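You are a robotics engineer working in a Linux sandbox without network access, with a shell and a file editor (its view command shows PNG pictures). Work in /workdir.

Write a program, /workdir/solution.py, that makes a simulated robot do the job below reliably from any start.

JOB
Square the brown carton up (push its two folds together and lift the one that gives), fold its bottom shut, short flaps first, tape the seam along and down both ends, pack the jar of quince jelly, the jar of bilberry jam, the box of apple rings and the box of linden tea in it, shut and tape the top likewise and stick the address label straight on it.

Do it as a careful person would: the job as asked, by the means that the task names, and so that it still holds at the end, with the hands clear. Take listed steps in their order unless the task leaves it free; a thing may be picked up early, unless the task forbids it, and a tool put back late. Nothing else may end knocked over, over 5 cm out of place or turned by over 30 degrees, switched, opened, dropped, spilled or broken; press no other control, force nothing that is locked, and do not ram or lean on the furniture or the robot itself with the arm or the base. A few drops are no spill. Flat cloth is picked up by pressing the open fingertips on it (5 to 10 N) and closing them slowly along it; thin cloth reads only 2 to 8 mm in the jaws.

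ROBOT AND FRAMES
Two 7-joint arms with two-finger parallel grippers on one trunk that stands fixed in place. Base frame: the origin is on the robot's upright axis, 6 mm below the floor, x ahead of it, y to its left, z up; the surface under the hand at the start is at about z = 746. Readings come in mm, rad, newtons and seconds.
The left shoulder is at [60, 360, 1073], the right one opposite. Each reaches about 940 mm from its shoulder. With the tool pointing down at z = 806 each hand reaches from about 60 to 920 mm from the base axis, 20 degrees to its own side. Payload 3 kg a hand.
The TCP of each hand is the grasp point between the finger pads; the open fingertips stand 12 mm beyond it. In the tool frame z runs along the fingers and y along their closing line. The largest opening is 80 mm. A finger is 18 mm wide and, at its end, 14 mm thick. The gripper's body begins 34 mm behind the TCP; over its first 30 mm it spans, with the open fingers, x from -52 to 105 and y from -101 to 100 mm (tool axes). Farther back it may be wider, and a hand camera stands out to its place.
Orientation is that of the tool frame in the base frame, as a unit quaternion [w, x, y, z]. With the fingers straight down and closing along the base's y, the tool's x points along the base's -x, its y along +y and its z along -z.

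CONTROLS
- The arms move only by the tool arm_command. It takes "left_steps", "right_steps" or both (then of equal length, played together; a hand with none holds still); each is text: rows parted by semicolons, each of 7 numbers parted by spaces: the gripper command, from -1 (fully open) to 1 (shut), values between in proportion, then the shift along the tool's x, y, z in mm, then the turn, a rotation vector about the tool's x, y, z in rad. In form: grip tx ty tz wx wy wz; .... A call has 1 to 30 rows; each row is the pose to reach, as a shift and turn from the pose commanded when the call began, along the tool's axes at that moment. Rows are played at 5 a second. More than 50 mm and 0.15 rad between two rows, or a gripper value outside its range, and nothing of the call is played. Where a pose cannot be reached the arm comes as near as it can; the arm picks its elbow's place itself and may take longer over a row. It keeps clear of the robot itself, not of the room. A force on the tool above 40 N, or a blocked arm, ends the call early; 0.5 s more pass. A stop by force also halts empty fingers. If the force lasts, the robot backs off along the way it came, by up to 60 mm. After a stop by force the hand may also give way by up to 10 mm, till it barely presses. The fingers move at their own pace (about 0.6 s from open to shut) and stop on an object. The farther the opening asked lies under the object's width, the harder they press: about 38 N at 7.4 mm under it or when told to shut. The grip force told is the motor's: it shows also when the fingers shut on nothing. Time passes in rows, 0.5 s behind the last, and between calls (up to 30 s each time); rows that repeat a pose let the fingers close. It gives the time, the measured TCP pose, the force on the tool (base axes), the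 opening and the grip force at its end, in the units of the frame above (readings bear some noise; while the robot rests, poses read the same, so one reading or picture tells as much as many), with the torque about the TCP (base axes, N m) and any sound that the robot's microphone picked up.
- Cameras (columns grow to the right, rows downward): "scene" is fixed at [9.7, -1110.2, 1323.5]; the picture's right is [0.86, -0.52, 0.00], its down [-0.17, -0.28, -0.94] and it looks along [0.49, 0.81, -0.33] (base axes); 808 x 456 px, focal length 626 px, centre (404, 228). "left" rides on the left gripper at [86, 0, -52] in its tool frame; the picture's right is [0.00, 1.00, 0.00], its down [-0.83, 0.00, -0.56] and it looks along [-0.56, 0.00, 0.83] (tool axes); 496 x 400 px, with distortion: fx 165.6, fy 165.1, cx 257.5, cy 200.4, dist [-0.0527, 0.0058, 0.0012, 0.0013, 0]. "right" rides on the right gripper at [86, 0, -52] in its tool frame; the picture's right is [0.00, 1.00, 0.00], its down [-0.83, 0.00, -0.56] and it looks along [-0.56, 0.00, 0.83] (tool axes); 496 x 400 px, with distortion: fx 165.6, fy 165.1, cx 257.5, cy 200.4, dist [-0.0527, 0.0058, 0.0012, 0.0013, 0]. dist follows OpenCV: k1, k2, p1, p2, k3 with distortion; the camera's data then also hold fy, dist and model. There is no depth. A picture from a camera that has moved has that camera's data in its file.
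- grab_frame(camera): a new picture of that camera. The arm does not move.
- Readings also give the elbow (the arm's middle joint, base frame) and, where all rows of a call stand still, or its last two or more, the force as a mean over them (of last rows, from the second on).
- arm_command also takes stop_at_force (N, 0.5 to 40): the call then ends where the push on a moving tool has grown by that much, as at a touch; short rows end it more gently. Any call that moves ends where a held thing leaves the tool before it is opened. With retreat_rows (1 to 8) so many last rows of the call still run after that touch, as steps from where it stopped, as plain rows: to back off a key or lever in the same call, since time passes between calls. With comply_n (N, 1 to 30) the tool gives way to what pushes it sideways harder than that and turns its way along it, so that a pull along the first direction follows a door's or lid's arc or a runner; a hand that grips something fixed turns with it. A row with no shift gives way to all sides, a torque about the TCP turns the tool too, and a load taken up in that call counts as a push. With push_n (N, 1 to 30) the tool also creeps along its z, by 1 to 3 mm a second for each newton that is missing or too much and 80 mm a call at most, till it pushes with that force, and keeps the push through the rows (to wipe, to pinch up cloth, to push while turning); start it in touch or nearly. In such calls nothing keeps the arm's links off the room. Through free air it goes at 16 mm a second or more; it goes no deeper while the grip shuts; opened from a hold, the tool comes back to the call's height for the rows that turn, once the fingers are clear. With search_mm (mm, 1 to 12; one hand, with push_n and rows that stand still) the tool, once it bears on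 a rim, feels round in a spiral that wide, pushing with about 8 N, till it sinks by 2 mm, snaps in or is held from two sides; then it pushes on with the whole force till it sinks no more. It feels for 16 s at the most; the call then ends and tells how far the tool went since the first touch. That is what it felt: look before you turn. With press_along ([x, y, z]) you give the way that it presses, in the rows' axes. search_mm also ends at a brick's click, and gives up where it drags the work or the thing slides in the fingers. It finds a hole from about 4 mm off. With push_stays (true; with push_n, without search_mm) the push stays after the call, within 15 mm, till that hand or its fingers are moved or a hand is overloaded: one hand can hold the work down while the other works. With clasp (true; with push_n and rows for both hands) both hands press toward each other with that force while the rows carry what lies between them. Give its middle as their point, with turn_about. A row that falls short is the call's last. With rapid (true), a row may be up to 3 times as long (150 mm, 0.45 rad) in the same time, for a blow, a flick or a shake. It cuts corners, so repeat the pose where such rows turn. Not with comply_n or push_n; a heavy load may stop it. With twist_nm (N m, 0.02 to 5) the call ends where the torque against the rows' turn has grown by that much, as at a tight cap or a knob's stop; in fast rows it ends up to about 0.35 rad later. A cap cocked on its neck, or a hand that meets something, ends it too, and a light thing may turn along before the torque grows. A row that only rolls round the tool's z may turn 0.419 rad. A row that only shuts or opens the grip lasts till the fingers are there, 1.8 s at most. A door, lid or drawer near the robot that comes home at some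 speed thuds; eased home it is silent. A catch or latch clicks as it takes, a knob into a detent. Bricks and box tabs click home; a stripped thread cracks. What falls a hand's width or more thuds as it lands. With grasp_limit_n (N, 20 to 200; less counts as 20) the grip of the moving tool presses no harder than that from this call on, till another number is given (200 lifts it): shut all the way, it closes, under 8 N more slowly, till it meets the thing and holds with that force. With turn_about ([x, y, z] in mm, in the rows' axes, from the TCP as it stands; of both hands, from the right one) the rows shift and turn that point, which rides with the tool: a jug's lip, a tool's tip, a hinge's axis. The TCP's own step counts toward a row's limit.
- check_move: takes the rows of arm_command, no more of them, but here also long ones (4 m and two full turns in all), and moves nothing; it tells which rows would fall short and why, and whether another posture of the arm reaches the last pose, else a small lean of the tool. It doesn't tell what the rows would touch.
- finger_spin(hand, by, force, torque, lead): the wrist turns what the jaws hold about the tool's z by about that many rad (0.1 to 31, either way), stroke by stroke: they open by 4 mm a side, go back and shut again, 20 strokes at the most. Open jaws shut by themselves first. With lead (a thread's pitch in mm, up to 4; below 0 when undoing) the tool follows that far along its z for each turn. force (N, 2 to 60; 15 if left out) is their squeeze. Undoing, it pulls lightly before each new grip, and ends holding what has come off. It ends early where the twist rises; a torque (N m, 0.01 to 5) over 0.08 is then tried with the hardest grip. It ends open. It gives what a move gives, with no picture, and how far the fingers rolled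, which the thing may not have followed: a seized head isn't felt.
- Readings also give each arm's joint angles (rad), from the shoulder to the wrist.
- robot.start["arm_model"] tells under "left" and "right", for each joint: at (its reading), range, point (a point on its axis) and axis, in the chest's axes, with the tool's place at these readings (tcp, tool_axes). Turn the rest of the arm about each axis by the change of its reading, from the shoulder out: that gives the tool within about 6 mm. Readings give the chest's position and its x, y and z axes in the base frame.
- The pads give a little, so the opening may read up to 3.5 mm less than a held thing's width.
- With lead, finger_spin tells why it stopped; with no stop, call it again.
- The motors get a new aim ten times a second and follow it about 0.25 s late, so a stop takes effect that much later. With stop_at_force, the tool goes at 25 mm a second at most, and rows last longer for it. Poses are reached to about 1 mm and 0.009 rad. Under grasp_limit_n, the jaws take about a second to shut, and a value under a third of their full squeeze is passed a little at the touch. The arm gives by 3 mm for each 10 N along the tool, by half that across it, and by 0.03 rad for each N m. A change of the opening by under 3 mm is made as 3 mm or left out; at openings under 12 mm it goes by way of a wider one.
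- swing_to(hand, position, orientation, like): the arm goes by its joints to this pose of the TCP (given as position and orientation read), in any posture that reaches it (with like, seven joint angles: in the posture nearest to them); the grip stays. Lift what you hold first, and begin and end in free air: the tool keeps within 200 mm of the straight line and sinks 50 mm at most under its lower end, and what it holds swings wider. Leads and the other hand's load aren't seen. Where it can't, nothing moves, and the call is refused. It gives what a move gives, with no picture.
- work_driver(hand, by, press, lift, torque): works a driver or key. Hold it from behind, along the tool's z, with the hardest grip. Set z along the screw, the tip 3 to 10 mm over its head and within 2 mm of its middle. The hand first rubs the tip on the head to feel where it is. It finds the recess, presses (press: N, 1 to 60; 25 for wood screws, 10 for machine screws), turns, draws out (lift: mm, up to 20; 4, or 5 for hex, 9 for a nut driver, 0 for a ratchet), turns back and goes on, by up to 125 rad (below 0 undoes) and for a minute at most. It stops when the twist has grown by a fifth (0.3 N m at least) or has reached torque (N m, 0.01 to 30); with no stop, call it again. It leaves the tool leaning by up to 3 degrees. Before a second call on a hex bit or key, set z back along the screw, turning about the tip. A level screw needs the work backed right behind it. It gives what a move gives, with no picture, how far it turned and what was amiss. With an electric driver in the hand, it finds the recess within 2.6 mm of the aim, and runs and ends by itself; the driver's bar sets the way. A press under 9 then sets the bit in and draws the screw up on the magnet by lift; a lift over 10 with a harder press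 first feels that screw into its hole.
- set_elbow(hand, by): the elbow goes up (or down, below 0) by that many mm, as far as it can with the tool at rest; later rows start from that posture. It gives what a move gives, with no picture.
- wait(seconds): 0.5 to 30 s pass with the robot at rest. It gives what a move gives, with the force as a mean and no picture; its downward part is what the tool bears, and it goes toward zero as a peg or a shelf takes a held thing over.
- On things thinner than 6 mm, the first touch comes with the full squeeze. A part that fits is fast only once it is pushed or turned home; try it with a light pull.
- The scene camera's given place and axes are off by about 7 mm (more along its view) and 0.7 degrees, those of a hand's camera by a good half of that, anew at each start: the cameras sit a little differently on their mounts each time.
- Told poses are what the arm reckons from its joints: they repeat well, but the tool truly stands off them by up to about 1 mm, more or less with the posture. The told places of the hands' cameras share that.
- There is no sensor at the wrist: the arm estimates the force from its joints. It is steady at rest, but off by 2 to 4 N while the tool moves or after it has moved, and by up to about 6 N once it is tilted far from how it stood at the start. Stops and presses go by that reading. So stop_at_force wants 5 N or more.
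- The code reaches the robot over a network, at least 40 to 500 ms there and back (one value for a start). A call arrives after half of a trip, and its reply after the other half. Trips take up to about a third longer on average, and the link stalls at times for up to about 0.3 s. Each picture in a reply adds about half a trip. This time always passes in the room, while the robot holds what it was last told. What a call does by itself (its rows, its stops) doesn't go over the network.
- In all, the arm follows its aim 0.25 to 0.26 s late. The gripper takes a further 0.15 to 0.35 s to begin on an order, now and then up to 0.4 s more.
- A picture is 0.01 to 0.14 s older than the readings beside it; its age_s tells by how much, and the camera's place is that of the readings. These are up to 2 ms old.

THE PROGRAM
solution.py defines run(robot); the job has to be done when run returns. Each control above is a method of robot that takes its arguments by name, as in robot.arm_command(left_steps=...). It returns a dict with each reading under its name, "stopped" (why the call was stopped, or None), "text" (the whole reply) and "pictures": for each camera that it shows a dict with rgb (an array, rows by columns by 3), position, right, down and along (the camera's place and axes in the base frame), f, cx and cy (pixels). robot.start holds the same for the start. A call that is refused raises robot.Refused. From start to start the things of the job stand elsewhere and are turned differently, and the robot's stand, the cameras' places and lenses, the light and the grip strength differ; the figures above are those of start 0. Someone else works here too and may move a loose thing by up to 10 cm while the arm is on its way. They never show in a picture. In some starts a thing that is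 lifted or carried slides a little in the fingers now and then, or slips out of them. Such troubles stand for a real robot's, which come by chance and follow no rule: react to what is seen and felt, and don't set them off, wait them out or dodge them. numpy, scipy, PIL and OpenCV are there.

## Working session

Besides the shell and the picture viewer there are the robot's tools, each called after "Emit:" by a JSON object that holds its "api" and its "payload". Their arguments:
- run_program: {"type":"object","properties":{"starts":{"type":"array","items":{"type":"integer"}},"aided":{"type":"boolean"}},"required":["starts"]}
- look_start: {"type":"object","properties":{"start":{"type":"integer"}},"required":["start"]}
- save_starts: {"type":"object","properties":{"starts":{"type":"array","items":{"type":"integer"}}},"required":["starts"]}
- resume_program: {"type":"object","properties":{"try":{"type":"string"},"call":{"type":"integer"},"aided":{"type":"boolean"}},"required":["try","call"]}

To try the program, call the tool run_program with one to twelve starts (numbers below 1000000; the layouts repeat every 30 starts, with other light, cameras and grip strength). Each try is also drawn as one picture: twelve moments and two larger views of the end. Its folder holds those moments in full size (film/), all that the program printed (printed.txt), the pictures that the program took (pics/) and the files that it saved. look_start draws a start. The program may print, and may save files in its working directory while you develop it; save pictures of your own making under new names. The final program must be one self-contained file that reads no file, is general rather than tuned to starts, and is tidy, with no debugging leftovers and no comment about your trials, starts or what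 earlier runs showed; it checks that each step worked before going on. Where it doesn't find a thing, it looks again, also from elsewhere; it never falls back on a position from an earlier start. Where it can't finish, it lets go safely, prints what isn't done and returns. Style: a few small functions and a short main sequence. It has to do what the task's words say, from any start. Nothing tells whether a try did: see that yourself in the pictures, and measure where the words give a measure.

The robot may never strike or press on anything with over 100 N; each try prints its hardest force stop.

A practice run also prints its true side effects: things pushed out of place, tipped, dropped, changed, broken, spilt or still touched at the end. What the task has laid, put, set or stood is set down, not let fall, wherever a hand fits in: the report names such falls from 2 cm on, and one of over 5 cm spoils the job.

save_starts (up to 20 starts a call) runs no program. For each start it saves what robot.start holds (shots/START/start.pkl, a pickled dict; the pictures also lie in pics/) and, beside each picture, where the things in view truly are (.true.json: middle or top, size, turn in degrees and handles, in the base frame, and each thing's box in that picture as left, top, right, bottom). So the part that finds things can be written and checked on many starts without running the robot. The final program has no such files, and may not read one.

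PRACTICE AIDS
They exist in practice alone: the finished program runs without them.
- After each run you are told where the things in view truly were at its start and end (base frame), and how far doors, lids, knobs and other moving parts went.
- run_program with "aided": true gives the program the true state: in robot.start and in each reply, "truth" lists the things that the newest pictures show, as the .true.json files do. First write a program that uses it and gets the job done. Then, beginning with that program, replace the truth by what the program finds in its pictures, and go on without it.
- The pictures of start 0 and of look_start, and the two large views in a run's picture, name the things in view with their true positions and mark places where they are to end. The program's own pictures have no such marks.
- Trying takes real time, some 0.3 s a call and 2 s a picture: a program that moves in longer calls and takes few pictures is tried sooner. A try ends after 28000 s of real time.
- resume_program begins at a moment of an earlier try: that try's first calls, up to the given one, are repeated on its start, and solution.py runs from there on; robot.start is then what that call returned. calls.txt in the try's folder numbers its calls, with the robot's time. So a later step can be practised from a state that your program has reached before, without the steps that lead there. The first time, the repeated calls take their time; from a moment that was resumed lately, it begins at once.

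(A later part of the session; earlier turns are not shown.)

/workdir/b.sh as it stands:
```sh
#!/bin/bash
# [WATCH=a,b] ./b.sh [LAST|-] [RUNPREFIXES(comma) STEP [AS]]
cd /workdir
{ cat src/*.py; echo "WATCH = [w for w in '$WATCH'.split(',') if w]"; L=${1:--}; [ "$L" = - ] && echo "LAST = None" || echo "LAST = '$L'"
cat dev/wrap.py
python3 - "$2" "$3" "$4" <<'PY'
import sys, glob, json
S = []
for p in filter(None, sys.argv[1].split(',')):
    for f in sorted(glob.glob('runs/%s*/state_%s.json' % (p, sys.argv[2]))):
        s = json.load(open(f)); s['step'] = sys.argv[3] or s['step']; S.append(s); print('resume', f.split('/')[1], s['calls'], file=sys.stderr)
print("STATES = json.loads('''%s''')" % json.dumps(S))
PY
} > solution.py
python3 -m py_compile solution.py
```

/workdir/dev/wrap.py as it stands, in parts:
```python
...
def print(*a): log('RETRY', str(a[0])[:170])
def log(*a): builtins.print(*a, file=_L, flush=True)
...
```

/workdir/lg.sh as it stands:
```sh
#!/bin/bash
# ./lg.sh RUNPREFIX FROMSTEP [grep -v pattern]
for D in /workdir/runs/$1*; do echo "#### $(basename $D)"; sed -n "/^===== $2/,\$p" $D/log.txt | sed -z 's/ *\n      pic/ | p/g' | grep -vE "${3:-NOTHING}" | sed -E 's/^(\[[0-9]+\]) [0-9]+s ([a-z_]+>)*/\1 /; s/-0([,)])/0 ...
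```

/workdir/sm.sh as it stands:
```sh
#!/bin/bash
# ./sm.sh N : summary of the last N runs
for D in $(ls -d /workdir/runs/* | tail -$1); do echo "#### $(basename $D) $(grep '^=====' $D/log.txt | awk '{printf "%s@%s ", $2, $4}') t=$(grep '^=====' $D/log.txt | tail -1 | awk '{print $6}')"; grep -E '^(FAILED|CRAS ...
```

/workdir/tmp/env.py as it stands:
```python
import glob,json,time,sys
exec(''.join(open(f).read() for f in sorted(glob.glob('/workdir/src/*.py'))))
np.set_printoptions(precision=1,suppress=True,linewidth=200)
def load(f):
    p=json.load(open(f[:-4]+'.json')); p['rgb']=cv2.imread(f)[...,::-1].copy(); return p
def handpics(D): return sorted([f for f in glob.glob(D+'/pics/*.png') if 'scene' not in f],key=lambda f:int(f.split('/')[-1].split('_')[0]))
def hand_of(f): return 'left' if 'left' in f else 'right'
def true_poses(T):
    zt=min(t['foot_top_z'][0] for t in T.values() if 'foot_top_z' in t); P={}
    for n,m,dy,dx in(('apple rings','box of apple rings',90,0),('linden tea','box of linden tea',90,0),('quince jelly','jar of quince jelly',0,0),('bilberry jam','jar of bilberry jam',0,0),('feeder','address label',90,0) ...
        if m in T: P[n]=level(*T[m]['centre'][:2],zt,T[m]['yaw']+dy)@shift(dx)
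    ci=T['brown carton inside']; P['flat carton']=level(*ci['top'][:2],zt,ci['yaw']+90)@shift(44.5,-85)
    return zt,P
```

```bash
cd /workdir && T=7 ./sm.sh 12 | sed -E 's/survey@0 make_room@[0-9]+ //'
```

```text
#### 075_start21 square_up@96 stand_up@134 fold_bottom@152 tape_bottom@190 turn_over@264 pack@303 fold_top@398 tape_top@450  t=868.3
 [557] in_place tape gun False (.01,.17) (515.6,-442.7,2.0) true None
RETRY tape_top: the tape gun is not to be seen
 [577] in_place tape gun False (.00,.24) (515.6,-442.7,2.0) true (409,-530,760,117,176)
 [582] in_place tape gun False (.00,.23) (515.6,-442.7,2.0) true (406,-532,761,117,175)
 [603] in_place tape gun False (.00,.18) (515.6,-442.7,2.0) true None
RETRY tape_top: the tape gun is not to be seen
FAILED tape_top gave up
#### 075_start31 square_up@97 stand_up@136 fold_bottom@154 tape_bottom@192 turn_over@263 pack@302 fold_top@397 tape_top@449 stick_label@523 press_label@607 end@634  t=1263.4
CHECK label 0.74 (-11.3,1.9,1.6) true ['(0.0)', 0]
CHECK label 0.73 (-10.0,2.8,1.2) true ['(0.0)', 0]
#### 075_start35 square_up@39 stand_up@76 fold_bottom@94 tape_bottom@132 turn_over@205 pack@244 fold_top@345 tape_top@397 stick_label@538 press_label@620 end@647  t=1388.6
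[435] travel:1215 L(470,290,1062) e(0,0,0) F(0,-0,2) g80 R(646,-391,1004) e(0,0,0) F(0,0,2) g0 ## stopped in row 4 (right hand): the held thing left the tool; the commanded pose is now the measured one
CHECK fallen tape gun (0.81) (306,125,51) (636.6,-438.6,41.3) true ['(638,-437,762,41,0)']
CHECK fallen tape gun (0.78) (306,125,51) (739.0,-420.0,0.6) true ['(740,-419,762,0,0)']
CHECK label 0.76 (-4.5,0.0,-0.9) true ['(0.0)', 0]
CHECK label 0.74 (-3.6,0.4,-0.7) true ['(0.0)', 0]
#### 075_start37 square_up@88 stand_up@126 fold_bottom@144 tape_bottom@182 turn_over@256 pack@295 fold_top@390 tape_top@442 stick_label@517 press_label@599 end@626  t=1241.4
 [46] in_place apple rings False (.07,.76) (491.0,-211.4,-42.4) true (410,-218,763,-42,0)
CHECK label 0.74 (-5.4,2.9,0.4) true ['(0.0)', 0]
CHECK label 0.74 (-5.3,3.0,0.4) true ['(0.0)', 0]
#### 075_start38 square_up@96 stand_up@135 fold_bottom@153 tape_bottom@191 turn_over@265 pack@305 fold_top@400 tape_top@452 stick_label@526 press_label@614 end@641  t=1251.6
CHECK label 0.72 (2.6,4.3,-0.4) true ['(2.0)', 0]
CHECK label 0.72 (-4.0,3.0,0.8) true ['(2.0)', 0]
#### 075_start42 square_up@107 stand_up@145 fold_bottom@163 tape_bottom@201 turn_over@274 pack@313 fold_top@408 tape_top@460 stick_label@533 press_label@617 end@643  t=1442.9
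 [27] in_place quince jelly False (.00,.64) (456.3,239.4,-158.1) true (401,192,773,-155,0)
CHECK label 0.76 (-4.0,2.8,-0.4) true ['(1.0)', 0]
CHECK label 0.75 (-4.4,3.1,-0.3) true ['(1.0)', 0]
#### 075_start45 square_up@65 stand_up@104 fold_bottom@122 tape_bottom@160 turn_over@233 pack@272  t=609.1
[345] let_go:501 L(766,36,1072) e(0,0,0) F(-1,-2,-0) g80 ## left hand out of reach, approached as far as the arm can: row 1 (row 1: the arm is stretched; short by 10.0 mm and 0.0 rad)
[348] travel:1452 L(765,36,1077) e(0,0,0) F(0,-2,1) g80 R(470,-290,1161) e(0,0,0) F(1,1,-1) g80 ## left hand out of reach, approached as far as the arm can: row 1 (row 1: the arm is stretched; short by 14.0 mm and 0.0 rad)
[356] travel:954 L(769,34,1064) e(0,0,0) F(-2,-4,3) g80 ## left hand out of reach, approached as far as the arm can: row 12 (row 12: the arm is stretched; short by 13.0 mm and 0.0 rad)
RETRY pack: a pose was out of reach
[358] let_go:501 L(766,36,1073) e(0,0,0) F(-1,-2,3) g80 ## left hand out of reach, approached as far as the arm can: row 1 (row 1: the arm is stretched; short by 10.0 mm and 0.0 rad)
[361] travel:1452 L(766,36,1076) e(0,0,0) F(-2,-1,1) g80 R(470,-290,1161) e(0,0,0) F(0,2,-1) g80 ## left hand out of reach, approached as far as the arm can: row 1 (row 1: the arm is stretched; short by 15.0 mm and 0.0 rad)
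FAILED pack gave up
#### 075_start46 square_up@124 stand_up@162 fold_bottom@180 tape_bottom@218 turn_over@316 pack@355 fold_top@450 tape_top@502  t=1013.4
[676] feel:488 R(415,28,892) e(0,0,0) F(-0,2,-1) g22 E(270,515,1269) ## the left forearm leant on something, up to 14 N | stopped in row 2 (right hand): the force on the tool changed by as much as was asked; the commanded pose now
[677] grip:500 R(417,28,893) e(2,-0,0) F(3,3,-0) g45 E(270,515,1269) ## the left forearm leant on something, up to 6 N
[677] grip:500 R(417,28,893) e(2,-0,0) F(3,3,-0) g45 E(270,515,1269) ## the left forearm leant on something, up to 6 N
[678] let_go:501 R(408,-40,908) e(-8,-67,16) F(4,2,0) g44 E(270,515,1269) ## the left forearm leant on something, up to 11 N | heard: snap, thud
[678] let_go:501 R(408,-40,908) e(1,0,-1) F(4,2,0) g44 E(270,515,1269) ## the left forearm leant on something, up to 11 N | heard: snap, thud
[679] travel:1452 L(612,157,922) e(0,0,0) F(-2,-0,-0) g80 R(404,-40,918) e(0,0,0) F(0,2,0) g80 E(268,515,1271) ## the left forearm leant on something, up to 23 N | heard: thud | stopped in row 2 (left hand): the arm was blocked; t
FAILED tape_top gave up
#### 075_start49 square_up@58 stand_up@97 fold_bottom@115 tape_bottom@153  t=296.9
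[246] let_go:501 R(643,50,1035) e(0,0,0) F(0,-2,0) g22 ## right hand out of reach, approached as far as the arm can: row 1 (row 1: the arm is stretched; short by 17.0 mm and 0.0 rad)
[247] travel:1452 L(428,155,1102) e(0,0,0) F(-2,-2,-0) g80 R(642,48,1037) e(0,0,0) F(1,-1,-0) g22 ## right hand out of reach, approached as far as the arm can: row 1 (row 1: the arm is stretched; short by 26.0 mm and 0.0 rad)
[256] slide_shut:1176 L(429,157,1031) e(0,0,0) F(-2,-2,0) g0 R(643,50,1033) e(0,0,0) F(-1,-0,0) g0 ## right hand out of reach, approached as far as the arm can: row 12 (row 12: the arm is stretched; short by 17.0 mm and 0.122 rad)
RETRY tape_bottom: a pose was out of reach
[260] let_go:501 R(642,50,1034) e(0,0,0) F(-1,0,0) g22 ## right hand out of reach, approached as far as the arm can: row 1 (row 1: the arm is stretched; short by 17.0 mm and 0.0 rad)
[261] travel:1452 L(429,156,1102) e(0,0,0) F(-2,-1,2) g80 R(642,49,1039) e(0,0,0) F(0,-1,0) g22 ## right hand out of reach, approached as far as the arm can: row 1 (row 1: the arm is stretched; short by 25.0 mm and 0.0 rad)
FAILED tape_bottom gave up
#### 075_start52 square_up@118 stand_up@156 fold_bottom@174 tape_bottom@212 turn_over@316 pack@355 fold_top@450 tape_top@502  t=922.0
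 [611] in_place tape gun False (.18,.19) (599.6,-536.6,139.9) true (549,-553,768,80,176)
 [622] in_place tape gun False (.16,.19) (599.6,-536.8,139.7) true (549,-553,768,80,176)
RETRY tape_top: the tape gun could not be gripped
RETRY tape_top: the tape gun could not be gripped
 [819] in_place tape gun False (.18,.18) (590.1,-538.8,139.3) true (539,-553,768,79,176)
RETRY tape_top: the tape gun could not be gripped
FAILED tape_top gave up
#### 075_start57 square_up@126 stand_up@164 fold_bottom@182 tape_bottom@220 turn_over@294 pack@333 fold_top@428 tape_top@480 stick_label@553  t=1133.6
[600] let_go:501 L(775,338,941) e(0,0,0) F(1,1,-0) g62 ## left hand out of reach, approached as far as the arm can: row 1 (row 1: the arm is stretched; short by 16.0 mm and 0.0 rad)
[603] travel:1452 L(772,338,963) e(0,0,0) F(2,-3,-0) g62 R(565,-197,1071) e(0,0,0) F(0,-1,1) g80 ## left hand out of reach, approached as far as the arm can: row 1 (row 1: the arm is stretched; short by 12.0 mm and 0.0 rad)
[616] take_label:1362 L(775,337,940) e(0,0,0) F(1,0,-2) g40 ## left hand out of reach, approached as far as the arm can: row 5 (row 5: the arm is stretched; short by 5.0 mm and 0.052 rad)
RETRY stick_label: a pose was out of reach
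[618] let_go:501 L(775,339,941) e(0,0,0) F(0,-0,-2) g62 ## left hand out of reach, approached as far as the arm can: row 1 (row 1: the arm is stretched; short by 15.0 mm and 0.0 rad)
[621] travel:1452 L(772,339,963) e(0,0,0) F(1,-0,2) g62 R(565,-197,1071) e(0,0,0) F(-0,-0,1) g80 ## left hand out of reach, approached as far as the arm can: row 1 (row 1: the arm is stretched; short by 12.0 mm and 0.0 rad)
FAILED stick_label gave up
#### 075_start59 square_up@58 stand_up@96 fold_bottom@114 tape_bottom@152 turn_over@225 pack@264  t=562.0
[420] let_go:501 R(806,-148,1080) e(0,0,0) F(-2,-0,-1) g80 ## right hand out of reach, approached as far as the arm can: row 1 (row 1: the arm is stretched; short by 10.0 mm and 0.0 rad)
[421] travel:1452 L(470,290,1169) e(0,0,0) F(-0,-0,2) g80 R(805,-149,1085) e(0,0,0) F(-1,0,-1) g80 ## right hand out of reach, approached as far as the arm can: row 1 (row 1: the arm is stretched; short by 14.0 mm and 0.0 rad)
[429] travel:954 R(808,-148,1071) e(0,0,0) F(-2,-1,-0) g80 ## right hand out of reach, approached as far as the arm can: row 11 (row 11: the arm is stretched; short by 25.0 mm and 0.017 rad)
RETRY pack: a pose was out of reach
[433] let_go:501 R(806,-148,1076) e(0,0,0) F(-2,0,-0) g80 ## right hand out of reach, approached as far as the arm can: row 1 (row 1: the arm is stretched; short by 14.0 mm and 0.0 rad)
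[434] travel:1452 L(470,290,1168) e(0,0,0) F(-0,0,1) g80 R(805,-148,1081) e(0,0,0) F(-0,-0,-1) g80 ## right hand out of reach, approached as far as the arm can: row 1 (row 1: the arm is stretched; short by 18.0 mm and 0.0 rad)
FAILED pack gave up
```

```bash
cd /workdir; W=200 ./lg.sh 075_start21 tape_top | sed -n '14,42p'; W=200 ./lg.sh 075_start52 tape_bottom | grep -E "fallen|left the tool|tape gun|RETRY|====" | head -24
```

```text
[467] slide_shut:1186 L(537,207,946) g0 R(460,-24,949) g0 
 [472] see carton True (.58,.58) (501.4,96.2,99.3) true S fb=90 ft=52 bt=52 w=88 c(500.5,93.5,786.0) yaw-81
[473] travel:1100 L(501,296,988) g80 R(501,-104,989) g80 
 [475] see carton True (.41,.41) (500.7,94.6,99.4) true S bb=90 ft=52 bt=52 w=88 c(500.0,94.0,785.5) yaw-81
[479] travel:954 R(485,-462,842) g80 
 [480] see tape gun True (.52,.52) (512.9,-444.4,1.3) true (515,-444,762,1,0)
[481] travel:935 R(471,-462,803) g42 
 [482] see tape gun True (.24,.25) (515.9,-442.8,2.1) true (515,-444,762,1,0)
[483] feel:488 R(475,-461,758) g42 
[484] grip:941 R(475,-461,758) g30 
[485] close_in:942 R(490,-461,758) g30 
[486] grip:943 R(490,-461,758) g22 
[487] carry:983 R(490,-461,858) g22 
[488] travel:1215 L(471,211,1086) g80 R(490,-461,1063) g0 ## heard: thud | stopped in row 8 (right hand): the held thing left the tool; the commanded pose is now the measured one
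 q [[0.15, -0.483, 0.227, 2.583, -0.035, 0.787, 0.452], [0.049, -0.447, -0.295, 2.613, -0.086, 0.709, -0.213]]
CHECK fallen tape gun (0.16) (306,125,51) (515.6,-442.7,2.0) true ['(429,-507,760,121,176)']
RETRY tape_top: the tape gun has fallen out of sight
[512] grip:500 L(600,144,1098) g80 
[513] let_go:501 L(600,144,1168) g80 
[514] grip:500 R(600,-143,1098) g80 
[515] let_go:501 R(599,-144,1168) g80 
 [523] see carton True (.58,.57) (501.1,96.3,99.1) true S fb=90 ft=52 bt=52 w=88 c(500.5,93.5,786.0) yaw-81
[524] travel:1100 L(502,296,988) g80 R(500,-103,988) g80 
 [526] see carton True (.41,.41) (500.8,95.1,99.4) true S bb=90 ft=52 bt=52 w=88 c(500.0,94.0,785.5) yaw-81
[530] travel:954 R(490,-461,842) g80 
 [531] see tape gun False (.02,.23) (515.6,-442.7,2.0) true (422,-516,760,119,176)
 [536] see tape gun False (.01,.28) (515.6,-442.7,2.0) true (419,-518,760,119,176)
 [557] see tape gun False (.01,.17) (515.6,-442.7,2.0) true None
RETRY tape_top: the tape gun is not to be seen
===== tape_bottom call 212 t 373.2
 [241] see tape gun True (.49,.49) (613.1,-448.6,-4.9) true (610,-448,769,-5,0)
 [243] see tape gun True (.18,.20) (612.1,-446.2,-3.4) true (610,-448,769,-5,0)
[248] carry:983 R(585,-461,866) g0 ## stopped in row 6 (right hand): the held thing left the tool; the commanded pose is now the measured one
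CHECK fallen tape gun (0.80) (306,125,51) (597.2,-470.3,1.5) true ['(598,-470,769,1,0)']
 [273] see tape gun True (.44,.46) (599.5,-470.2,0.9) true (598,-470,769,1,0)
 [275] see tape gun True (.20,.19) (599.8,-467.4,2.6) true (598,-470,769,1,0)
===== turn_over call 316 t 580.7
===== pack call 355 t 646.3
===== fold_top call 450 t 825.5
===== tape_top call 502 t 922.0
 [531] see tape gun True (.46,.44) (618.4,-444.9,-3.8) true (616,-445,769,-4,0)
 [533] see tape gun True (.17,.17) (617.6,-442.8,-2.4) true (616,-445,769,-4,0)
[539] travel:1215 L(471,285,1071) g80 R(591,-459,1068) g0 ## heard: thud | stopped in row 6 (right hand): the held thing left the tool; the commanded pose is now the measured one
CHECK fallen tape gun (0.32) (306,125,51) (601.3,-536.7,138.1) true ['(550,-553,768,79,176)']
 [564] see tape gun True (.24,.18) (601.4,-538.5,138.2) true (550,-553,768,79,176)
 [566] see tape gun True (.18,.13) (602.4,-534.6,144.0) true (550,-553,768,79,176)
 [577] see tape gun True (.41,.42) (599.8,-538.7,137.0) true (549,-553,768,78,176)
 [579] see tape gun True (.26,.20) (600.6,-538.3,138.5) true (549,-553,768,78,176)
 [581] see tape gun True (.18,.14) (601.3,-534.8,144.6) true (549,-553,768,78,176)
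 [592] see tape gun True (.42,.42) (599.6,-537.7,138.0) true (549,-553,768,79,176)
 [594] see tape gun True (.23,.18) (599.9,-538.0,139.0) true (549,-553,768,79,176)
 [596] see tape gun True (.17,.11) (601.0,-534.2,144.9) true (549,-553,768,79,176)
 [607] see tape gun True (.41,.43) (598.8,-537.1,138.6) true (549,-553,768,80,176)
```

```bash
cd /workdir && W=250 ./lg.sh 075_start49 tape_bottom | sed -n '2,200p' | grep -vE "run_gun" | awk '/RETRY/{c++} c<1' | tail -16; W=250 ./lg.sh 075_start46 tape_bottom | grep -E "fallen|left the tool|RETRY|====|leant|False|CHECK|out of reach" | uniq | head -24
```

```text
CHECK gun 0.5 [ -3.9 -0. 30. 138.6 -51.5 30. ] 23.1
[193] <lambda>>lay_tape:1233 L(446,80,1019) g80 
[194] <lambda>>lay_tape:1234 L(446,80,965) g80 
[195] <lambda>>lay_tape:1235 L(447,79,940) e(1,-1,5) F(-1,0,9) g79 
[203] <lambda>>lay_tape:1244 L(506,153,964) g80 
[204] <lambda>>lay_tape:1245 L(506,152,939) e(0,-1,6) F(-5,-2,16) g80 
[209] <lambda>>lay_tape>creep:529 R(225,51,986) e(-3,0,2) F(-9,-4,6) g22 
[212] <lambda>>lay_tape:1251 L(505,353,1054) g80 
[214] travel:969 R(508,-452,800) g22 
[215] feel:488 R(509,-452,761) g22 
[216] grip:500 R(509,-452,761) g44 
[217] let_go:501 R(491,-455,828) g44 
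 [222] see carton True (.82,.82) (538.8,108.6,110.8) true B w=88 c(537.0,108.5,872.0) yaw-69
[223] travel:1260 L(399,55,1014) g80 
[225] travel:1260 L(679,162,1014) g80 
CHECK tape 1.0 0.0 1.0
===== tape_bottom call 218 t 425.4
CHECK gun 0.5 [ 0. -0. 20.6 142.5 -51.5 19.1] 26.1
[315] travel:1262 L(766,15,1038) g80 ## left hand out of reach, approached as far as the arm can: row 1 (row 1: the arm is stretched; short by 20.0 mm and 0.0 rad)
CHECK tape 1.0 1.0 1.0
===== turn_over call 316 t 642.3
===== pack call 355 t 712.0
===== fold_top call 450 t 909.4
===== tape_top call 502 t 1013.4
CHECK gun 0.521875 [ -1.2 -0. 28.8 141.3 -51.5 29.2] 25.5
[559] <lambda>>lay_tape:1251 L(616,160,919) g80 E(269,509,1275) ## the left forearm leant on something, up to 43 N | stopped in row 7 (left hand): the arm was blocked (forearm on something outside); the commanded pose is now the measured one
RETRY tape_top: stopped in row 7 (left hand): the arm was blocked (forearm on something outside); the commanded pose is now the measured one
CHECK gun 0.525 [ -0.8 -0. 28.8 141.7 -51.5 30.2] 25.9
[615] <lambda>>lay_tape:1251 L(616,157,913) g80 E(272,508,1273) ## the left forearm leant on something, up to 43 N | stopped in row 7 (left hand): the arm was blocked (forearm on something outside); the commanded pose is now the measured one
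RETRY tape_top: stopped in row 7 (left hand): the arm was blocked (forearm on something outside); the commanded pose is now the measured one
CHECK gun 0.5125 [ -0.6 -0. 28.8 141.9 -51.5 29.7] 25.7
[672] <lambda>>lay_tape:1251 L(616,160,912) g80 E(272,515,1267) ## the left forearm leant on something, up to 39 N | stopped in row 7 (left hand): the arm was blocked (forearm on something outside); the commanded pose is now the measured one
[673] travel:996 L(615,158,914) g80 R(416,27,963) e(0,0,0) F(4,2,-6) g22 E(271,515,1268) ## the left forearm leant on something, up to 28 N | stopped in row 2 (left hand): the arm was blocked; the commanded pose is now the measured one
RETRY tape_top: stopped in row 2 (left hand): the arm was blocked; the commanded pose is now the measured one
[674] grip:500 L(616,159,914) g80 E(271,515,1268) ## the left forearm leant on something, up to 13 N
[675] let_go:501 L(615,159,915) g80 E(271,515,1269) ## the left forearm leant on something, up to 29 N | stopped in row 2 (left hand): the arm was blocked (forearm on something outside); the commanded pose is now the measured one
[676] feel:488 R(415,28,892) g22 E(270,515,1269) ## the left forearm leant on something, up to 14 N | stopped in row 2 (right hand): the force on the tool changed by as much as was asked; the commanded pose now lies on the row's line, as far along as
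[677] grip:500 R(417,28,893) e(2,0,0) F(3,3,0) g45 E(270,515,1269) ## the left forearm leant on something, up to 6 N
[678] let_go:501 R(408,-40,908) e(-8,-67,16) F(4,2,0) g44 E(270,515,1269) ## the left forearm leant on something, up to 11 N | heard: snap, thud
[678] let_go:501 R(408,-40,908) g44 E(270,515,1269) ## the left forearm leant on something, up to 11 N | heard: snap, thud
```

```bash
cd /workdir && W=150 ./lg.sh 075_start49 tape_bottom | sed -n '13,48p' | grep -vE "grip:|travel:9|feel" | sed 's/<lambda>>lay_tape>//'; python3 - <<'E'
import glob,re,collections
M=collections.defaultdict(list)
for f in sorted(glob.glob('runs/075*/log.txt')):
    for l in open(f):
        m=re.match(r'\[\d+\] \d+s (\S+) .*E\((-?\d+),(\d+),(\d+)\)',l)
        if m and not ('start46' in f and int(l[1:l.index(']')])>560): M[m[1][-28:]].append((int(m[3]),int(m[2]),f[14:16]))
for k,v in M.items(): print(k,len(v),sorted(v)[::-1][:5])
E
ls runs/075_start49/pics | grep -E "22[0-9].*png" | tr '\n' ' '; cat show.py
```

```text
[169] slide_shut:1186 L(552,206,1032) g0 R(475,-25,1034) g0 
 [174] see carton True (.76,.76) (514.4,90.4,98.9) true fb=52 bb=52 w=88 c(513.0,92.0,872.0) yaw-81
[175] travel:1100 L(514,290,1074) g80 R(514,-110,1074) g80 
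 [177] see carton True (.45,.50) (515.3,90.6,98.7) true fb=52 bb=52 w=88 c(513.0,92.0,872.0) yaw-81
 [182] see tape gun True (.43,.43) (533.3,-434.8,6.7) true (532,-435,764,7,0)
 [184] see tape gun True (.22,.22) (532.3,-431.9,8.0) true (532,-435,764,7,0)
[187] close_in:942 R(509,-452,760) g30 
[189] carry:983 R(509,-453,860) g22 
[190] travel:1215 L(485,85,1208) g80 R(509,-452,1061) g22 
CHECK gun 0.5 [ -3.9 -0. 30. 138.6 -51.5 30. ] 23.1
[193] <lambda>>lay_tape:1233 L(446,80,1019) g80 
[194] <lambda>>lay_tape:1234 L(446,80,965) g80 
[195] <lambda>>lay_tape:1235 L(447,79,940) e(1,-1,5) F(-1,0,9) g79 
[196] run_gun:1230 R(725,128,1038) g22 
[197] <genexpr>>run_gun:1230 R(708,125,1038) g22 
[198] <genexpr>>run_gun:1230 R(707,124,1038) g22 
[199] <genexpr>>run_gun:1230 R(705,124,1038) g22 
[200] <genexpr>>run_gun:1230 R(704,124,1039) g22 ## heard: rip
[202] run_gun:1230 R(624,112,1105) e(0,0,5) F(2,-2,7) g22 ## heard: rip
[203] <lambda>>lay_tape:1244 L(506,153,964) g80 
[204] <lambda>>lay_tape:1245 L(506,152,939) e(0,-1,6) F(-5,-2,16) g80 
[206] run_gun:1230 R(312,64,1077) e(0,0,2) F(1,-3,6) g22 ## heard: rip, rip, rip, rip
[208] run_gun:1230 R(225,52,986) e(-5,0,2) F(-15,-6,9) g22 
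[209] creep:529 R(225,51,986) e(-3,0,2) F(-9,-4,6) g22 
[211] run_gun:1230 R(317,65,1048) e(2,0,8) F(3,-2,16) g39 ## heard: rip, rip
[212] <lambda>>lay_tape:1251 L(505,353,1054) g80 
[213] run_gun:1230 R(523,97,1175) g22 ## heard: rip, snap
>stick_label>take_label:1362 1 [(470, 290, '35')]
attempt>square_up:1072 1 [(483, 266, '46')]
attempt>square_up:1077 1 [(473, 281, '46')]
attempt>square_up:1078 1 [(473, 281, '46')]
carry><lambda>>lay_tape:1251 2 [(556, 25, '52'), (509, 269, '46')]
home>travel:996 1 [(470, 39, '46')]
carry><lambda>>lay_tape:1244 1 [(491, 171, '52')]
carry><lambda>>lay_tape:1245 1 [(492, 191, '52')]
ambda>>lay_tape>run_gun:1230 4 [(556, 25, '52'), (492, 191, '52'), (492, 191, '52'), (492, 191, '52')]
set_down>travel:969 1 [(556, 25, '52')]
carry>set_down>feel:488 1 [(556, 25, '52')]
set_down>let_go>grip:500 1 [(556, 25, '52')]
carry>set_down>let_go:501 1 [(556, 25, '52')]
225_left.png #!/usr/bin/env python3
"""show.py [run-index-from-end] cols scale pattern...   montage of pictures of a run"""
import sys,glob,cv2,numpy as np,os
runs=sorted(glob.glob('/workdir/runs/*'),key=lambda r:int(os.path.basename(r).split('_')[0]))
a=sys.argv[1]
D=runs[int(a)] if a.startswith('-') else [r for r in runs if (os.path.basename(r)==a if '_' in a else int(os.path.basename(r).split('_')[0])==int(a))][0]
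cols=int(sys.argv[2]); H=int(sys.argv[3])
allf=sorted(glob.glob(D+'/pics/*.png'),key=lambda f:int(os.path.basename(f).split('_')[0]))
fs=[]
for p in sys.argv[4:]:
    if ':' in p and p.split(':')[0] in('scene','left','right','all'):
        c,*sl=p.split(':'); l=[f for f in allf if (c=='all' or c in os.path.basename(f)) and '/000_' not in f]
        fs+= [l[int(i)] for i in sl[0].split(',') if -len(l)<=int(i)<len(l)] if len(sl)==1 else l[slice(*[int(x) if x else None for x in sl])]
    else: fs+=sorted(glob.glob(D+'/pics/'+p+'*.png')) or sorted(glob.glob(D+'/'+p+'*.[pj][np]g'))
ims=[]
crop=os.environ.get('CROP')
for f in fs:
    im=cv2.imread(f)
    if crop and ('scene' in f or os.environ.get('ALL')):
        x0,y0,x1,y1=map(int,crop.split(','));im=im[y0:y1,x0:x1]
    s=H/im.shape[0]
    im=cv2.resize(im,(round(im.shape[1]*s),H),interpolation=cv2.INTER_AREA if s<1 else cv2.INTER_CUBIC)
    im=(255*(im/255.)**float(os.environ.get('G',0.75))).astype('u1')
    cv2.putText(im,os.path.basename(f)[:-4],(5,15),0,0.5,(0,0,255),1); ims.append(im)
rows=[np.hstack(ims[i:i+cols]) for i in range(0,len(ims),cols)]
W=max(r.shape[1] for r in rows)
cv2.imwrite('/workdir/tmp/m.png',np.vstack([np.pad(r,((0,0),(0,W-r.shape[1]),(0,0))) for r in rows]))
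```

```bash
cd /workdir && for s in 21 46 31 52; do echo "## $s"; W=150 ./lg.sh 075_start$s tape_bottom | grep -E "CHECK gun|lay_tape:1245" -A0 | grep CHECK; W=150 ./lg.sh 075_start$s tape_bottom | awk '/lay_tape:1245/{p=1;next} /lay_tape:1251/{p=0} p' | sed 's/<lambda>>lay_tape>//' | head -11; done
```

```text
## 21
CHECK gun 0.409375 [ -0.4 -0. 28.5 142.1 -51.5 29. ] 22.1
[241] run_gun:1230 R(289,60,1075) g22 ## heard: rip, rip, rip, rip
[243] run_gun:1230 R(206,46,982) e(-1,0,0) F(-2,-2,-7) g22 
[244] creep:529 R(208,46,982) e(-2,-1,0) F(-6,-1,-7) g22 
[245] creep:529 R(208,46,982) e(-3,0,0) F(-7,-1,-6) g22 
[247] run_gun:1230 R(299,61,1040) e(0,0,0) F(1,-2,-7) g23 
## 46
CHECK gun 0.5 [ 0. -0. 20.6 142.5 -51.5 19.1] 26.1
CHECK gun 0.521875 [ -1.2 -0. 28.8 141.3 -51.5 29.2] 25.5
CHECK gun 0.525 [ -0.8 -0. 28.8 141.7 -51.5 30.2] 25.9
CHECK gun 0.5125 [ -0.6 -0. 28.8 141.9 -51.5 29.7] 25.7
[293] run_gun:1230 R(404,17,1084) g22 ## heard: rip, rip, rip, rip
[295] run_gun:1230 R(320,20,990) g22 
[296] creep:529 R(321,20,990) e(-2,0,0) F(1,3,-2) g22 ## heard: rip
[297] creep:529 R(322,20,990) e(-2,1,-1) F(-1,3,-2) g22 
[299] run_gun:1230 R(414,17,1049) g22 
[553] run_gun:1230 R(409,26,1000) e(0,-1,2) F(5,3,3) g22 ## heard: rip, rip, rip, rip
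[555] run_gun:1230 R(324,29,908) g22 
[556] creep:529 R(324,29,907) e(-3,0,0) F(-2,1,-3) g22 
[558] run_gun:1230 R(416,26,965) g22 
[609] run_gun:1230 R(408,25,998) e(0,-1,3) F(6,2,4) g22 ## heard: rip, rip, rip, rip
[611] run_gun:1230 R(324,28,904) g22 
## 31
CHECK gun 0.465625 [ -1.9 -0. 30.4 140.6 -51.5 32.5] 34.1
CHECK gun 0.515625 [ -2.5 -0. 30.2 140. -51.5 31.7] 34.4
[242] run_gun:1230 R(309,56,1088) e(0,0,3) F(1,0,7) g22 ## heard: rip, rip, rip, rip
[244] run_gun:1230 R(224,39,994) e(-2,-1,-1) F(-7,-1,0) g22 
[246] run_gun:1230 R(314,57,1051) g22 
[502] run_gun:1230 R(312,68,1005) e(1,0,2) F(2,0,5) g22 ## heard: rip, rip, rip, rip, rip
[504] run_gun:1230 R(225,56,911) e(-3,-1,-1) F(-10,-3,-1) g22 
[506] run_gun:1230 R(316,69,969) g22 
## 52
CHECK gun 0.45625 [ -1.8 0. 30.9 140.6 -51.5 33.9] 44.9
[295] run_gun:1230 R(302,38,1082) e(0,0,3) F(3,0,2) g22 E(191,492,1342) ## heard: rip, rip, rip, rip
[297] run_gun:1230 R(217,24,989) e(-3,-1,0) F(-8,-1,-4) g22 E(191,492,1342) 
[299] run_gun:1230 R(307,40,1046) e(0,0,0) F(2,1,-6) g22 E(191,492,1342) 
```

```bash
cd /workdir && cat x.sh; ls dev; ls runs/075_start52/pics | grep -E "^5[4-7][0-9].*right.png" | tr '\n' ' '; echo; ls runs/075_start21/pics | grep -E "^(49|5[0-4])[0-9].*right.png" | tr '\n' ' '; rm -f tmp/m.png; CROP=450,200,808,456 ./show.py 075_start52 3 400 scene:-1 right:-4,-8; cp tmp/m.png tmp/m1.png;  CROP=450,200,808,456 ./show.py 075_start21 3 400 scene:-1 right:-9,-10; python3 -c "
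import cv2,numpy as np
a,b=cv2.imread('tmp/m1.png'),cv2.imread('tmp/m.png'); cv2.imwrite('tmp/m.png',np.vstack([a,b]))"
```

```text
#!/bin/bash
# ./x.sh dev/xN.py RUNPREFIX STEP [CALL]: run function trial(bench) from a saved state (CALL: resume elsewhere, arms as measured)
cd /workdir; ./b.sh - $2 $3 trial; { cat $1; echo "STEPS = [trial]"; [ -n "$4" ] && echo "STATES[0]['arms'] = {}; STATES[0]['calls'] = $4"; } >> solution.py; python3 -m py_compile solution.py
e1.py
e10.py
e11.py
e12.py
e13.py
e14.py
e15.py
e16.py
e17.py
e18.py
e19.py
e2.py
e20.py
e21.py
e22.py
e23.py
e3.py
e4.py
e5.py
e6.py
e7.py
e8.py
e9.py
lib0.py
wrap.py
x1.py
x2.py
x20.py
x3.py
x4.py
x5.py
x6.py
552_right.png 557_right.png 562_right.png 574_right.png 577_right.png 
500_right.png 505_right.png 509_right.png 523_right.png 526_right.png 531_right.png 533_right.png 544_right.png 547_right.png 
```

View /workdir/tmp/m.png

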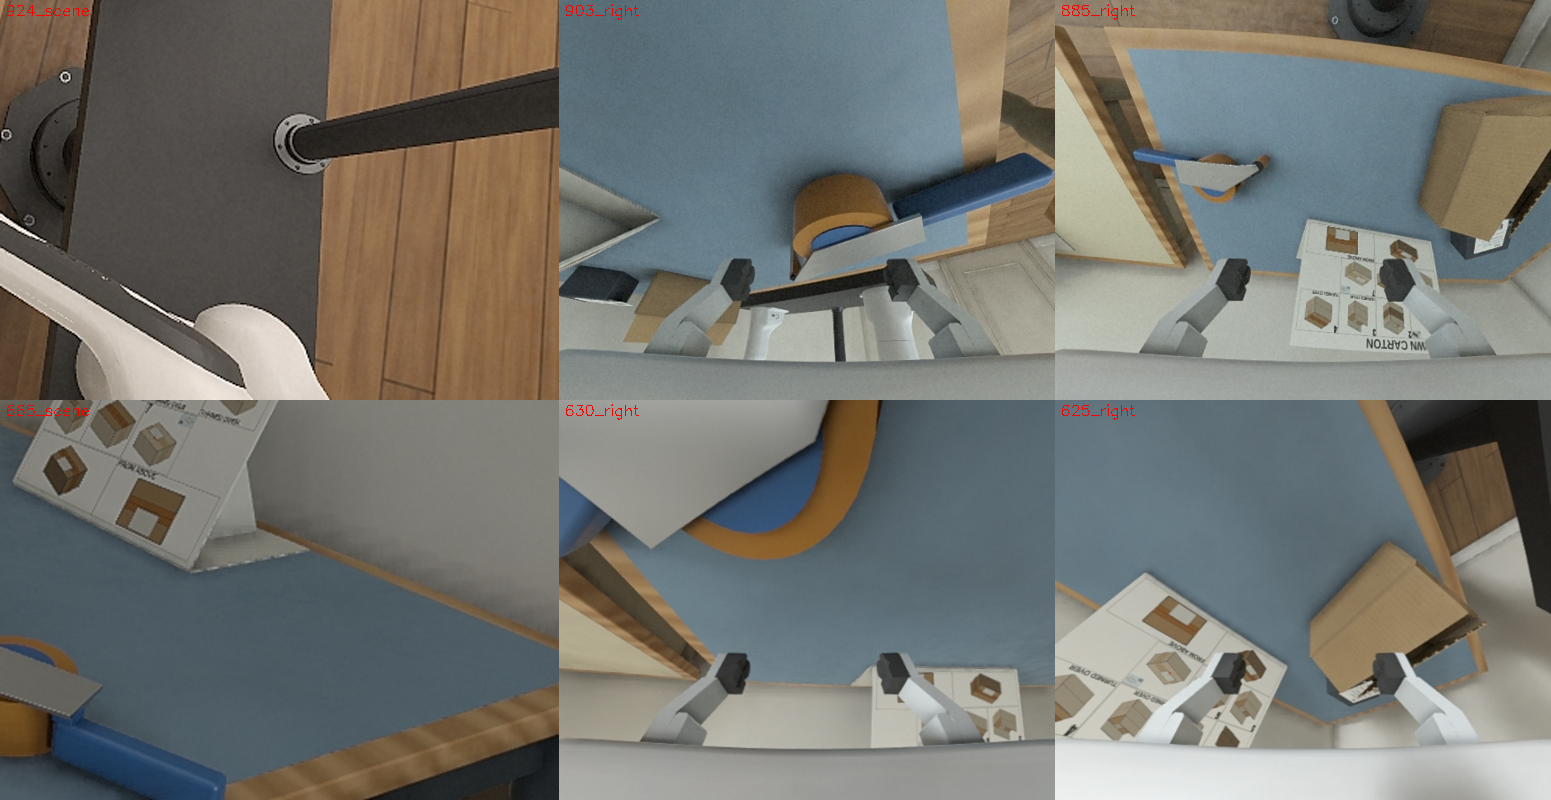

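```bash
cd /workdir && cat tmp/t5.py | head -20; sed -n '1,200p' src/c_vision.py | sed -n '/^def scan/,$p'; sed -n '/^class View/,/^def sample/p' src/c_vision.py; rm -f tmp/m.png; ALL=1 CROP=70,125,230,215 ./show.py 075_start52 1 540 885_right
```

```text
from env import *
import json,re
class Fake:
    start={h+k:v for h in SIDE for k,v in(('_position',[0,0,0]),('_orientation',[1,0,0,0]))}
exec(re.search(r'def thaw.*?(?=^def run)',open('/workdir/dev/wrap.py').read(),re.S|re.M).group(0))
def bench_of(run,step):
    b=Bench(Fake()); vars(b).update(thaw(json.load(open(sorted(glob.glob('/workdir/runs/%s*/state_%s.json'%(run,step)))[0]))['bench'])); return b
def views_of(b,fs,gap=80): return [View(hand_of(f),load(f),gap,b.mounts[hand_of(f)]) for f in fs]
def S(P,q): return '%s %.1f q%.2f |'%(P[:2,3],yaw_of(P),q)
if __name__=='__main__':
  b=bench_of('047','tape_bottom')
  fs=handpics('/workdir/runs/047_start1'); print([f.split('/')[-1] for f in fs[-22:]][:8])
  b.shapes['carton']=BOTTOM_UP[0]; vs=views_of(b,fs[-18:-16]); print(S(*b.search('carton',vs,level(510,70,740,92))))
  fs=handpics('/workdir/runs/046_start1'); print([f.split('/')[-1] for f in fs[-12:]])
  for pair in (fs[-10:-8],fs[-8:-6],fs[-10:-6],fs[-3:-2]):
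    vs=views_of(b,pair); print(*[S(*fit(f,vs,level(510,70,b.top,92))) for f in BOTTOM_UP])
def scan(parts, views, centre, reach, allowed, cell=4):
    """The likeliest rough poses of a shape within reach of a point, each with its score (0 to 1)."""
    axes = [np.arange(c - r, c + r, cell) for c, r in zip(centre, reach)]
    floor = np.dstack([*np.meshgrid(*axes, indexing='ij'), np.full([len(axis) for axis in axes], centre[2])])

    def layer(part):
        _, across, up = part.corners.T
        heights = (up[across > across.max() - .1].max(),) if len(parts) > 1 else (0, min(up.max(), WALL))
        return np.float32(np.min([share(views, part.colours, floor + Z * height) for height in heights], 0))
    layers = {k: layer(part) for k, part in enumerate(parts) if part.colours}
    yaws = range(-180, 180, 4)
    scores = np.dstack([np.mean([cv2.filter2D(layer, -1, stencil(parts, k, yaw, cell), borderType=cv2.BORDER_CONSTANT)
                                 for k, layer in layers.items()], 0) for yaw in yaws])
    best = np.where(allowed(floor), scores.max(2), -1)
    for _ in range(5):
        peak = np.unravel_index(best.argmax(), best.shape)
        yield level(*floor[peak], yaws[scores[peak].argmax()]), best[peak]
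        best[norm(floor - floor[peak], axis=2) < 50] = -1


def outline(view, part, pose):
    """Points along a part's outline as the view sees it, their pixels and the outward normals there."""
    local = apply(inv(view.pose) @ pose, part.corners)
    hull = cv2.convexHull((local[:, :2] / np.maximum(local[:, 2:], 1)).astype(np.float32), returnPoints=False)
    ring = part.corners[hull[:, 0]]
    sides = np.roll(ring, -1, 0) - ring
    ends = np.cumsum(norm(sides, axis=1))
    way = np.arange(.5, 80) / 80 * ends[-1]
    side = np.searchsorted(ends, way)
    ahead = sides[side] / norm(sides[side], axis=1)[:, None]
    points = ring[side] + sides[side] - ahead * (ends[side] - way)[:, None]
    pixels = view.project(apply(pose, points))
    normals = (view.project(apply(pose, points + ahead)) - pixels)[:, ::-1] * (1, -1)
    shown = (sample(view.free, pixels[None])[0] > .99) & (local[:, 2].min() > 1)
    return points[shown], pixels[shown], normals[shown] / norm(normals[shown], axis=1)[:, None]


def edges(view, part, pose, reach):
    """For each outline point: its pixels per unit of x, y, z and yaw, and how far out the part's edge really lies."""
    points, pixels, normals = outline(view, part, pose)
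    if not len(points):
        return np.zeros((0, 5))
    offsets = np.arange(-reach - 2.5, reach + 2.6, .25)
    line = pixels[:, None] + offsets[:, None] * normals[:, None]
    rgb, within, free = (sample(image, line) for image in (view.smooth, view.mask(part.colours), view.free))
    strength = norm(rgb[:, 13:-7] - rgb[:, 7:-13], axis=2) * within[:, :-20] * (free - within)[:, 20:]
    strength *= 1 - .4 * (offsets[10:-10] / reach) ** 2
    miss = np.where(strength.max(1) > 5, offsets[10:-10][strength.argmax(1)], np.nan)
    rates = [((view.project(apply(pose @ level(*unit), points)) - pixels) * normals).sum(1) for unit in np.eye(4)]
    return np.column_stack([*rates, miss])


def fit(parts, views, pose, free_height=False):
    """Lay a shape's outline on the edges in the views. Gives the pose and the share of the outline that fits."""
    held = np.diag([.02, .02, .02 if free_height else 1e6, .02])
    for reach in (12, 8, 5, 5):
        found = np.vstack([edges(view, part, pose, reach) for view in views for part in parts if part.colours])
        rates, miss = np.hsplit(found[np.isfinite(found[:, 4])], [4])
        change = np.zeros((4, 1))
        for slack in np.geomspace(reach / 2, .7, 12):
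            weights = 1 / (1 + ((miss - rates @ change) / slack) ** 2) ** 2
            change = np.linalg.solve(rates.T @ (weights * rates) + held, rates.T @ (weights * miss))
        pose = pose @ level(*change[:, 0])
    return pose, np.sum(abs(miss - rates @ change) < 1.5) / max(len(found), 30)


def best_fit(parts, views, candidates, free_height=False):
    """Of the rough poses from a scan, the one that fits best, and how well."""
    fits = [(*fit(parts, views, pose, free_height), score) for pose, score in candidates]
    return max(fits, key=lambda found: found[1] + found[2] / 2)[:2]


class View:
    """A picture from a hand, with the true place of its camera."""

    def __init__(self, hand, picture, gap, mount):
        self.hand, self.rgb = hand, np.ascontiguousarray(picture['rgb'], np.uint8)
        self.pose = shift(*picture['position'])
        axes = np.column_stack([picture[axis] for axis in ('right', 'down', 'along')])
        self.pose[:3, :3] = Rotation.from_matrix(axes).as_matrix()
        self.pose = self.pose @ mount
        self.lens = np.array([[picture['f'], 0, picture['cx']], [0, picture.get('fy', picture['f']), picture['cy']],
                              [0, 0, 1]])
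        self.dist = np.array(picture.get('dist', np.zeros(5)), float)
        own = np.zeros(self.rgb.shape[:2], np.uint8)
        shell = int(self.pixels(apply(inv(CAMERA), (26, 0, -34)))[1])
        own[shell:] = 1
        for finger in hand_parts(gap)[:2]:
            cv2.fillConvexPoly(own, cv2.convexHull(self.pixels(apply(inv(CAMERA), finger)).astype(np.int32)), 1)
        self.free = 1 - cv2.dilate(own, np.ones((17, 17))).astype(np.float32)
        self.smooth = cv2.GaussianBlur(self.rgb.astype(np.float32), (0, 0), .6) + 2
        red, green, blue = np.log(self.smooth / np.median(self.smooth[-40:, 100:-100], (0, 1))).transpose(2, 0, 1)
        tint = np.dstack([red - green, green - blue, (red + green + blue) / 3])
        self.kind = np.argmin([norm((tint - c) * (1, .7, .15), axis=2) for c in COLOURS.values()], 0)

    def mask(self, colours):
        return np.isin(self.kind, [list(COLOURS).index(c) for c in colours]) * self.free

    def pixels(self, local):
        """Where points given in the camera's frame show; far outside the picture if they don't."""
        k1, k2, p1, p2, k3 = self.dist
        x, y = (local[..., i] / np.maximum(local[..., 2], 1e-3) for i in (0, 1))
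        r2 = x * x + y * y
        gain = 1 + r2 * (k1 + r2 * (k2 + r2 * k3))
        bent = np.stack([x * gain + 2 * p1 * x * y + p2 * (r2 + 2 * x * x),
                         y * gain + 2 * p2 * x * y + p1 * (r2 + 2 * y * y)], -1)
        return np.where(r2[..., None] < 6, bent * self.lens.diagonal()[:2] + self.lens[:2, 2], -99)

    def project(self, points):
        return self.pixels(apply(inv(self.pose), points))

    def features(self):
        """Unit rays to the picture's key points, and their descriptors."""
        grey = cv2.resize(cv2.cvtColor(self.rgb, cv2.COLOR_RGB2GRAY), None, fx=2, fy=2, interpolation=cv2.INTER_CUBIC)
        free = cv2.resize(self.free.astype(np.uint8), grey.shape[::-1])
        keys, words = cv2.SIFT_create(1500, 3, .012, 10, 1.6, True).detectAndCompute(grey, free)
        spots = (np.array([[key.pt] for key in keys]) - .5) / 2
        rays = cv2.undistortPointsIter(spots, self.lens, self.dist, None, None, (3, 50, 1e-9))[:, 0]
        rays = np.column_stack([rays, np.ones(len(rays))])
        return rays / norm(rays, axis=1)[:, None], np.sqrt(words / words.sum(1)[:, None])


def sample(image, pixels):
```

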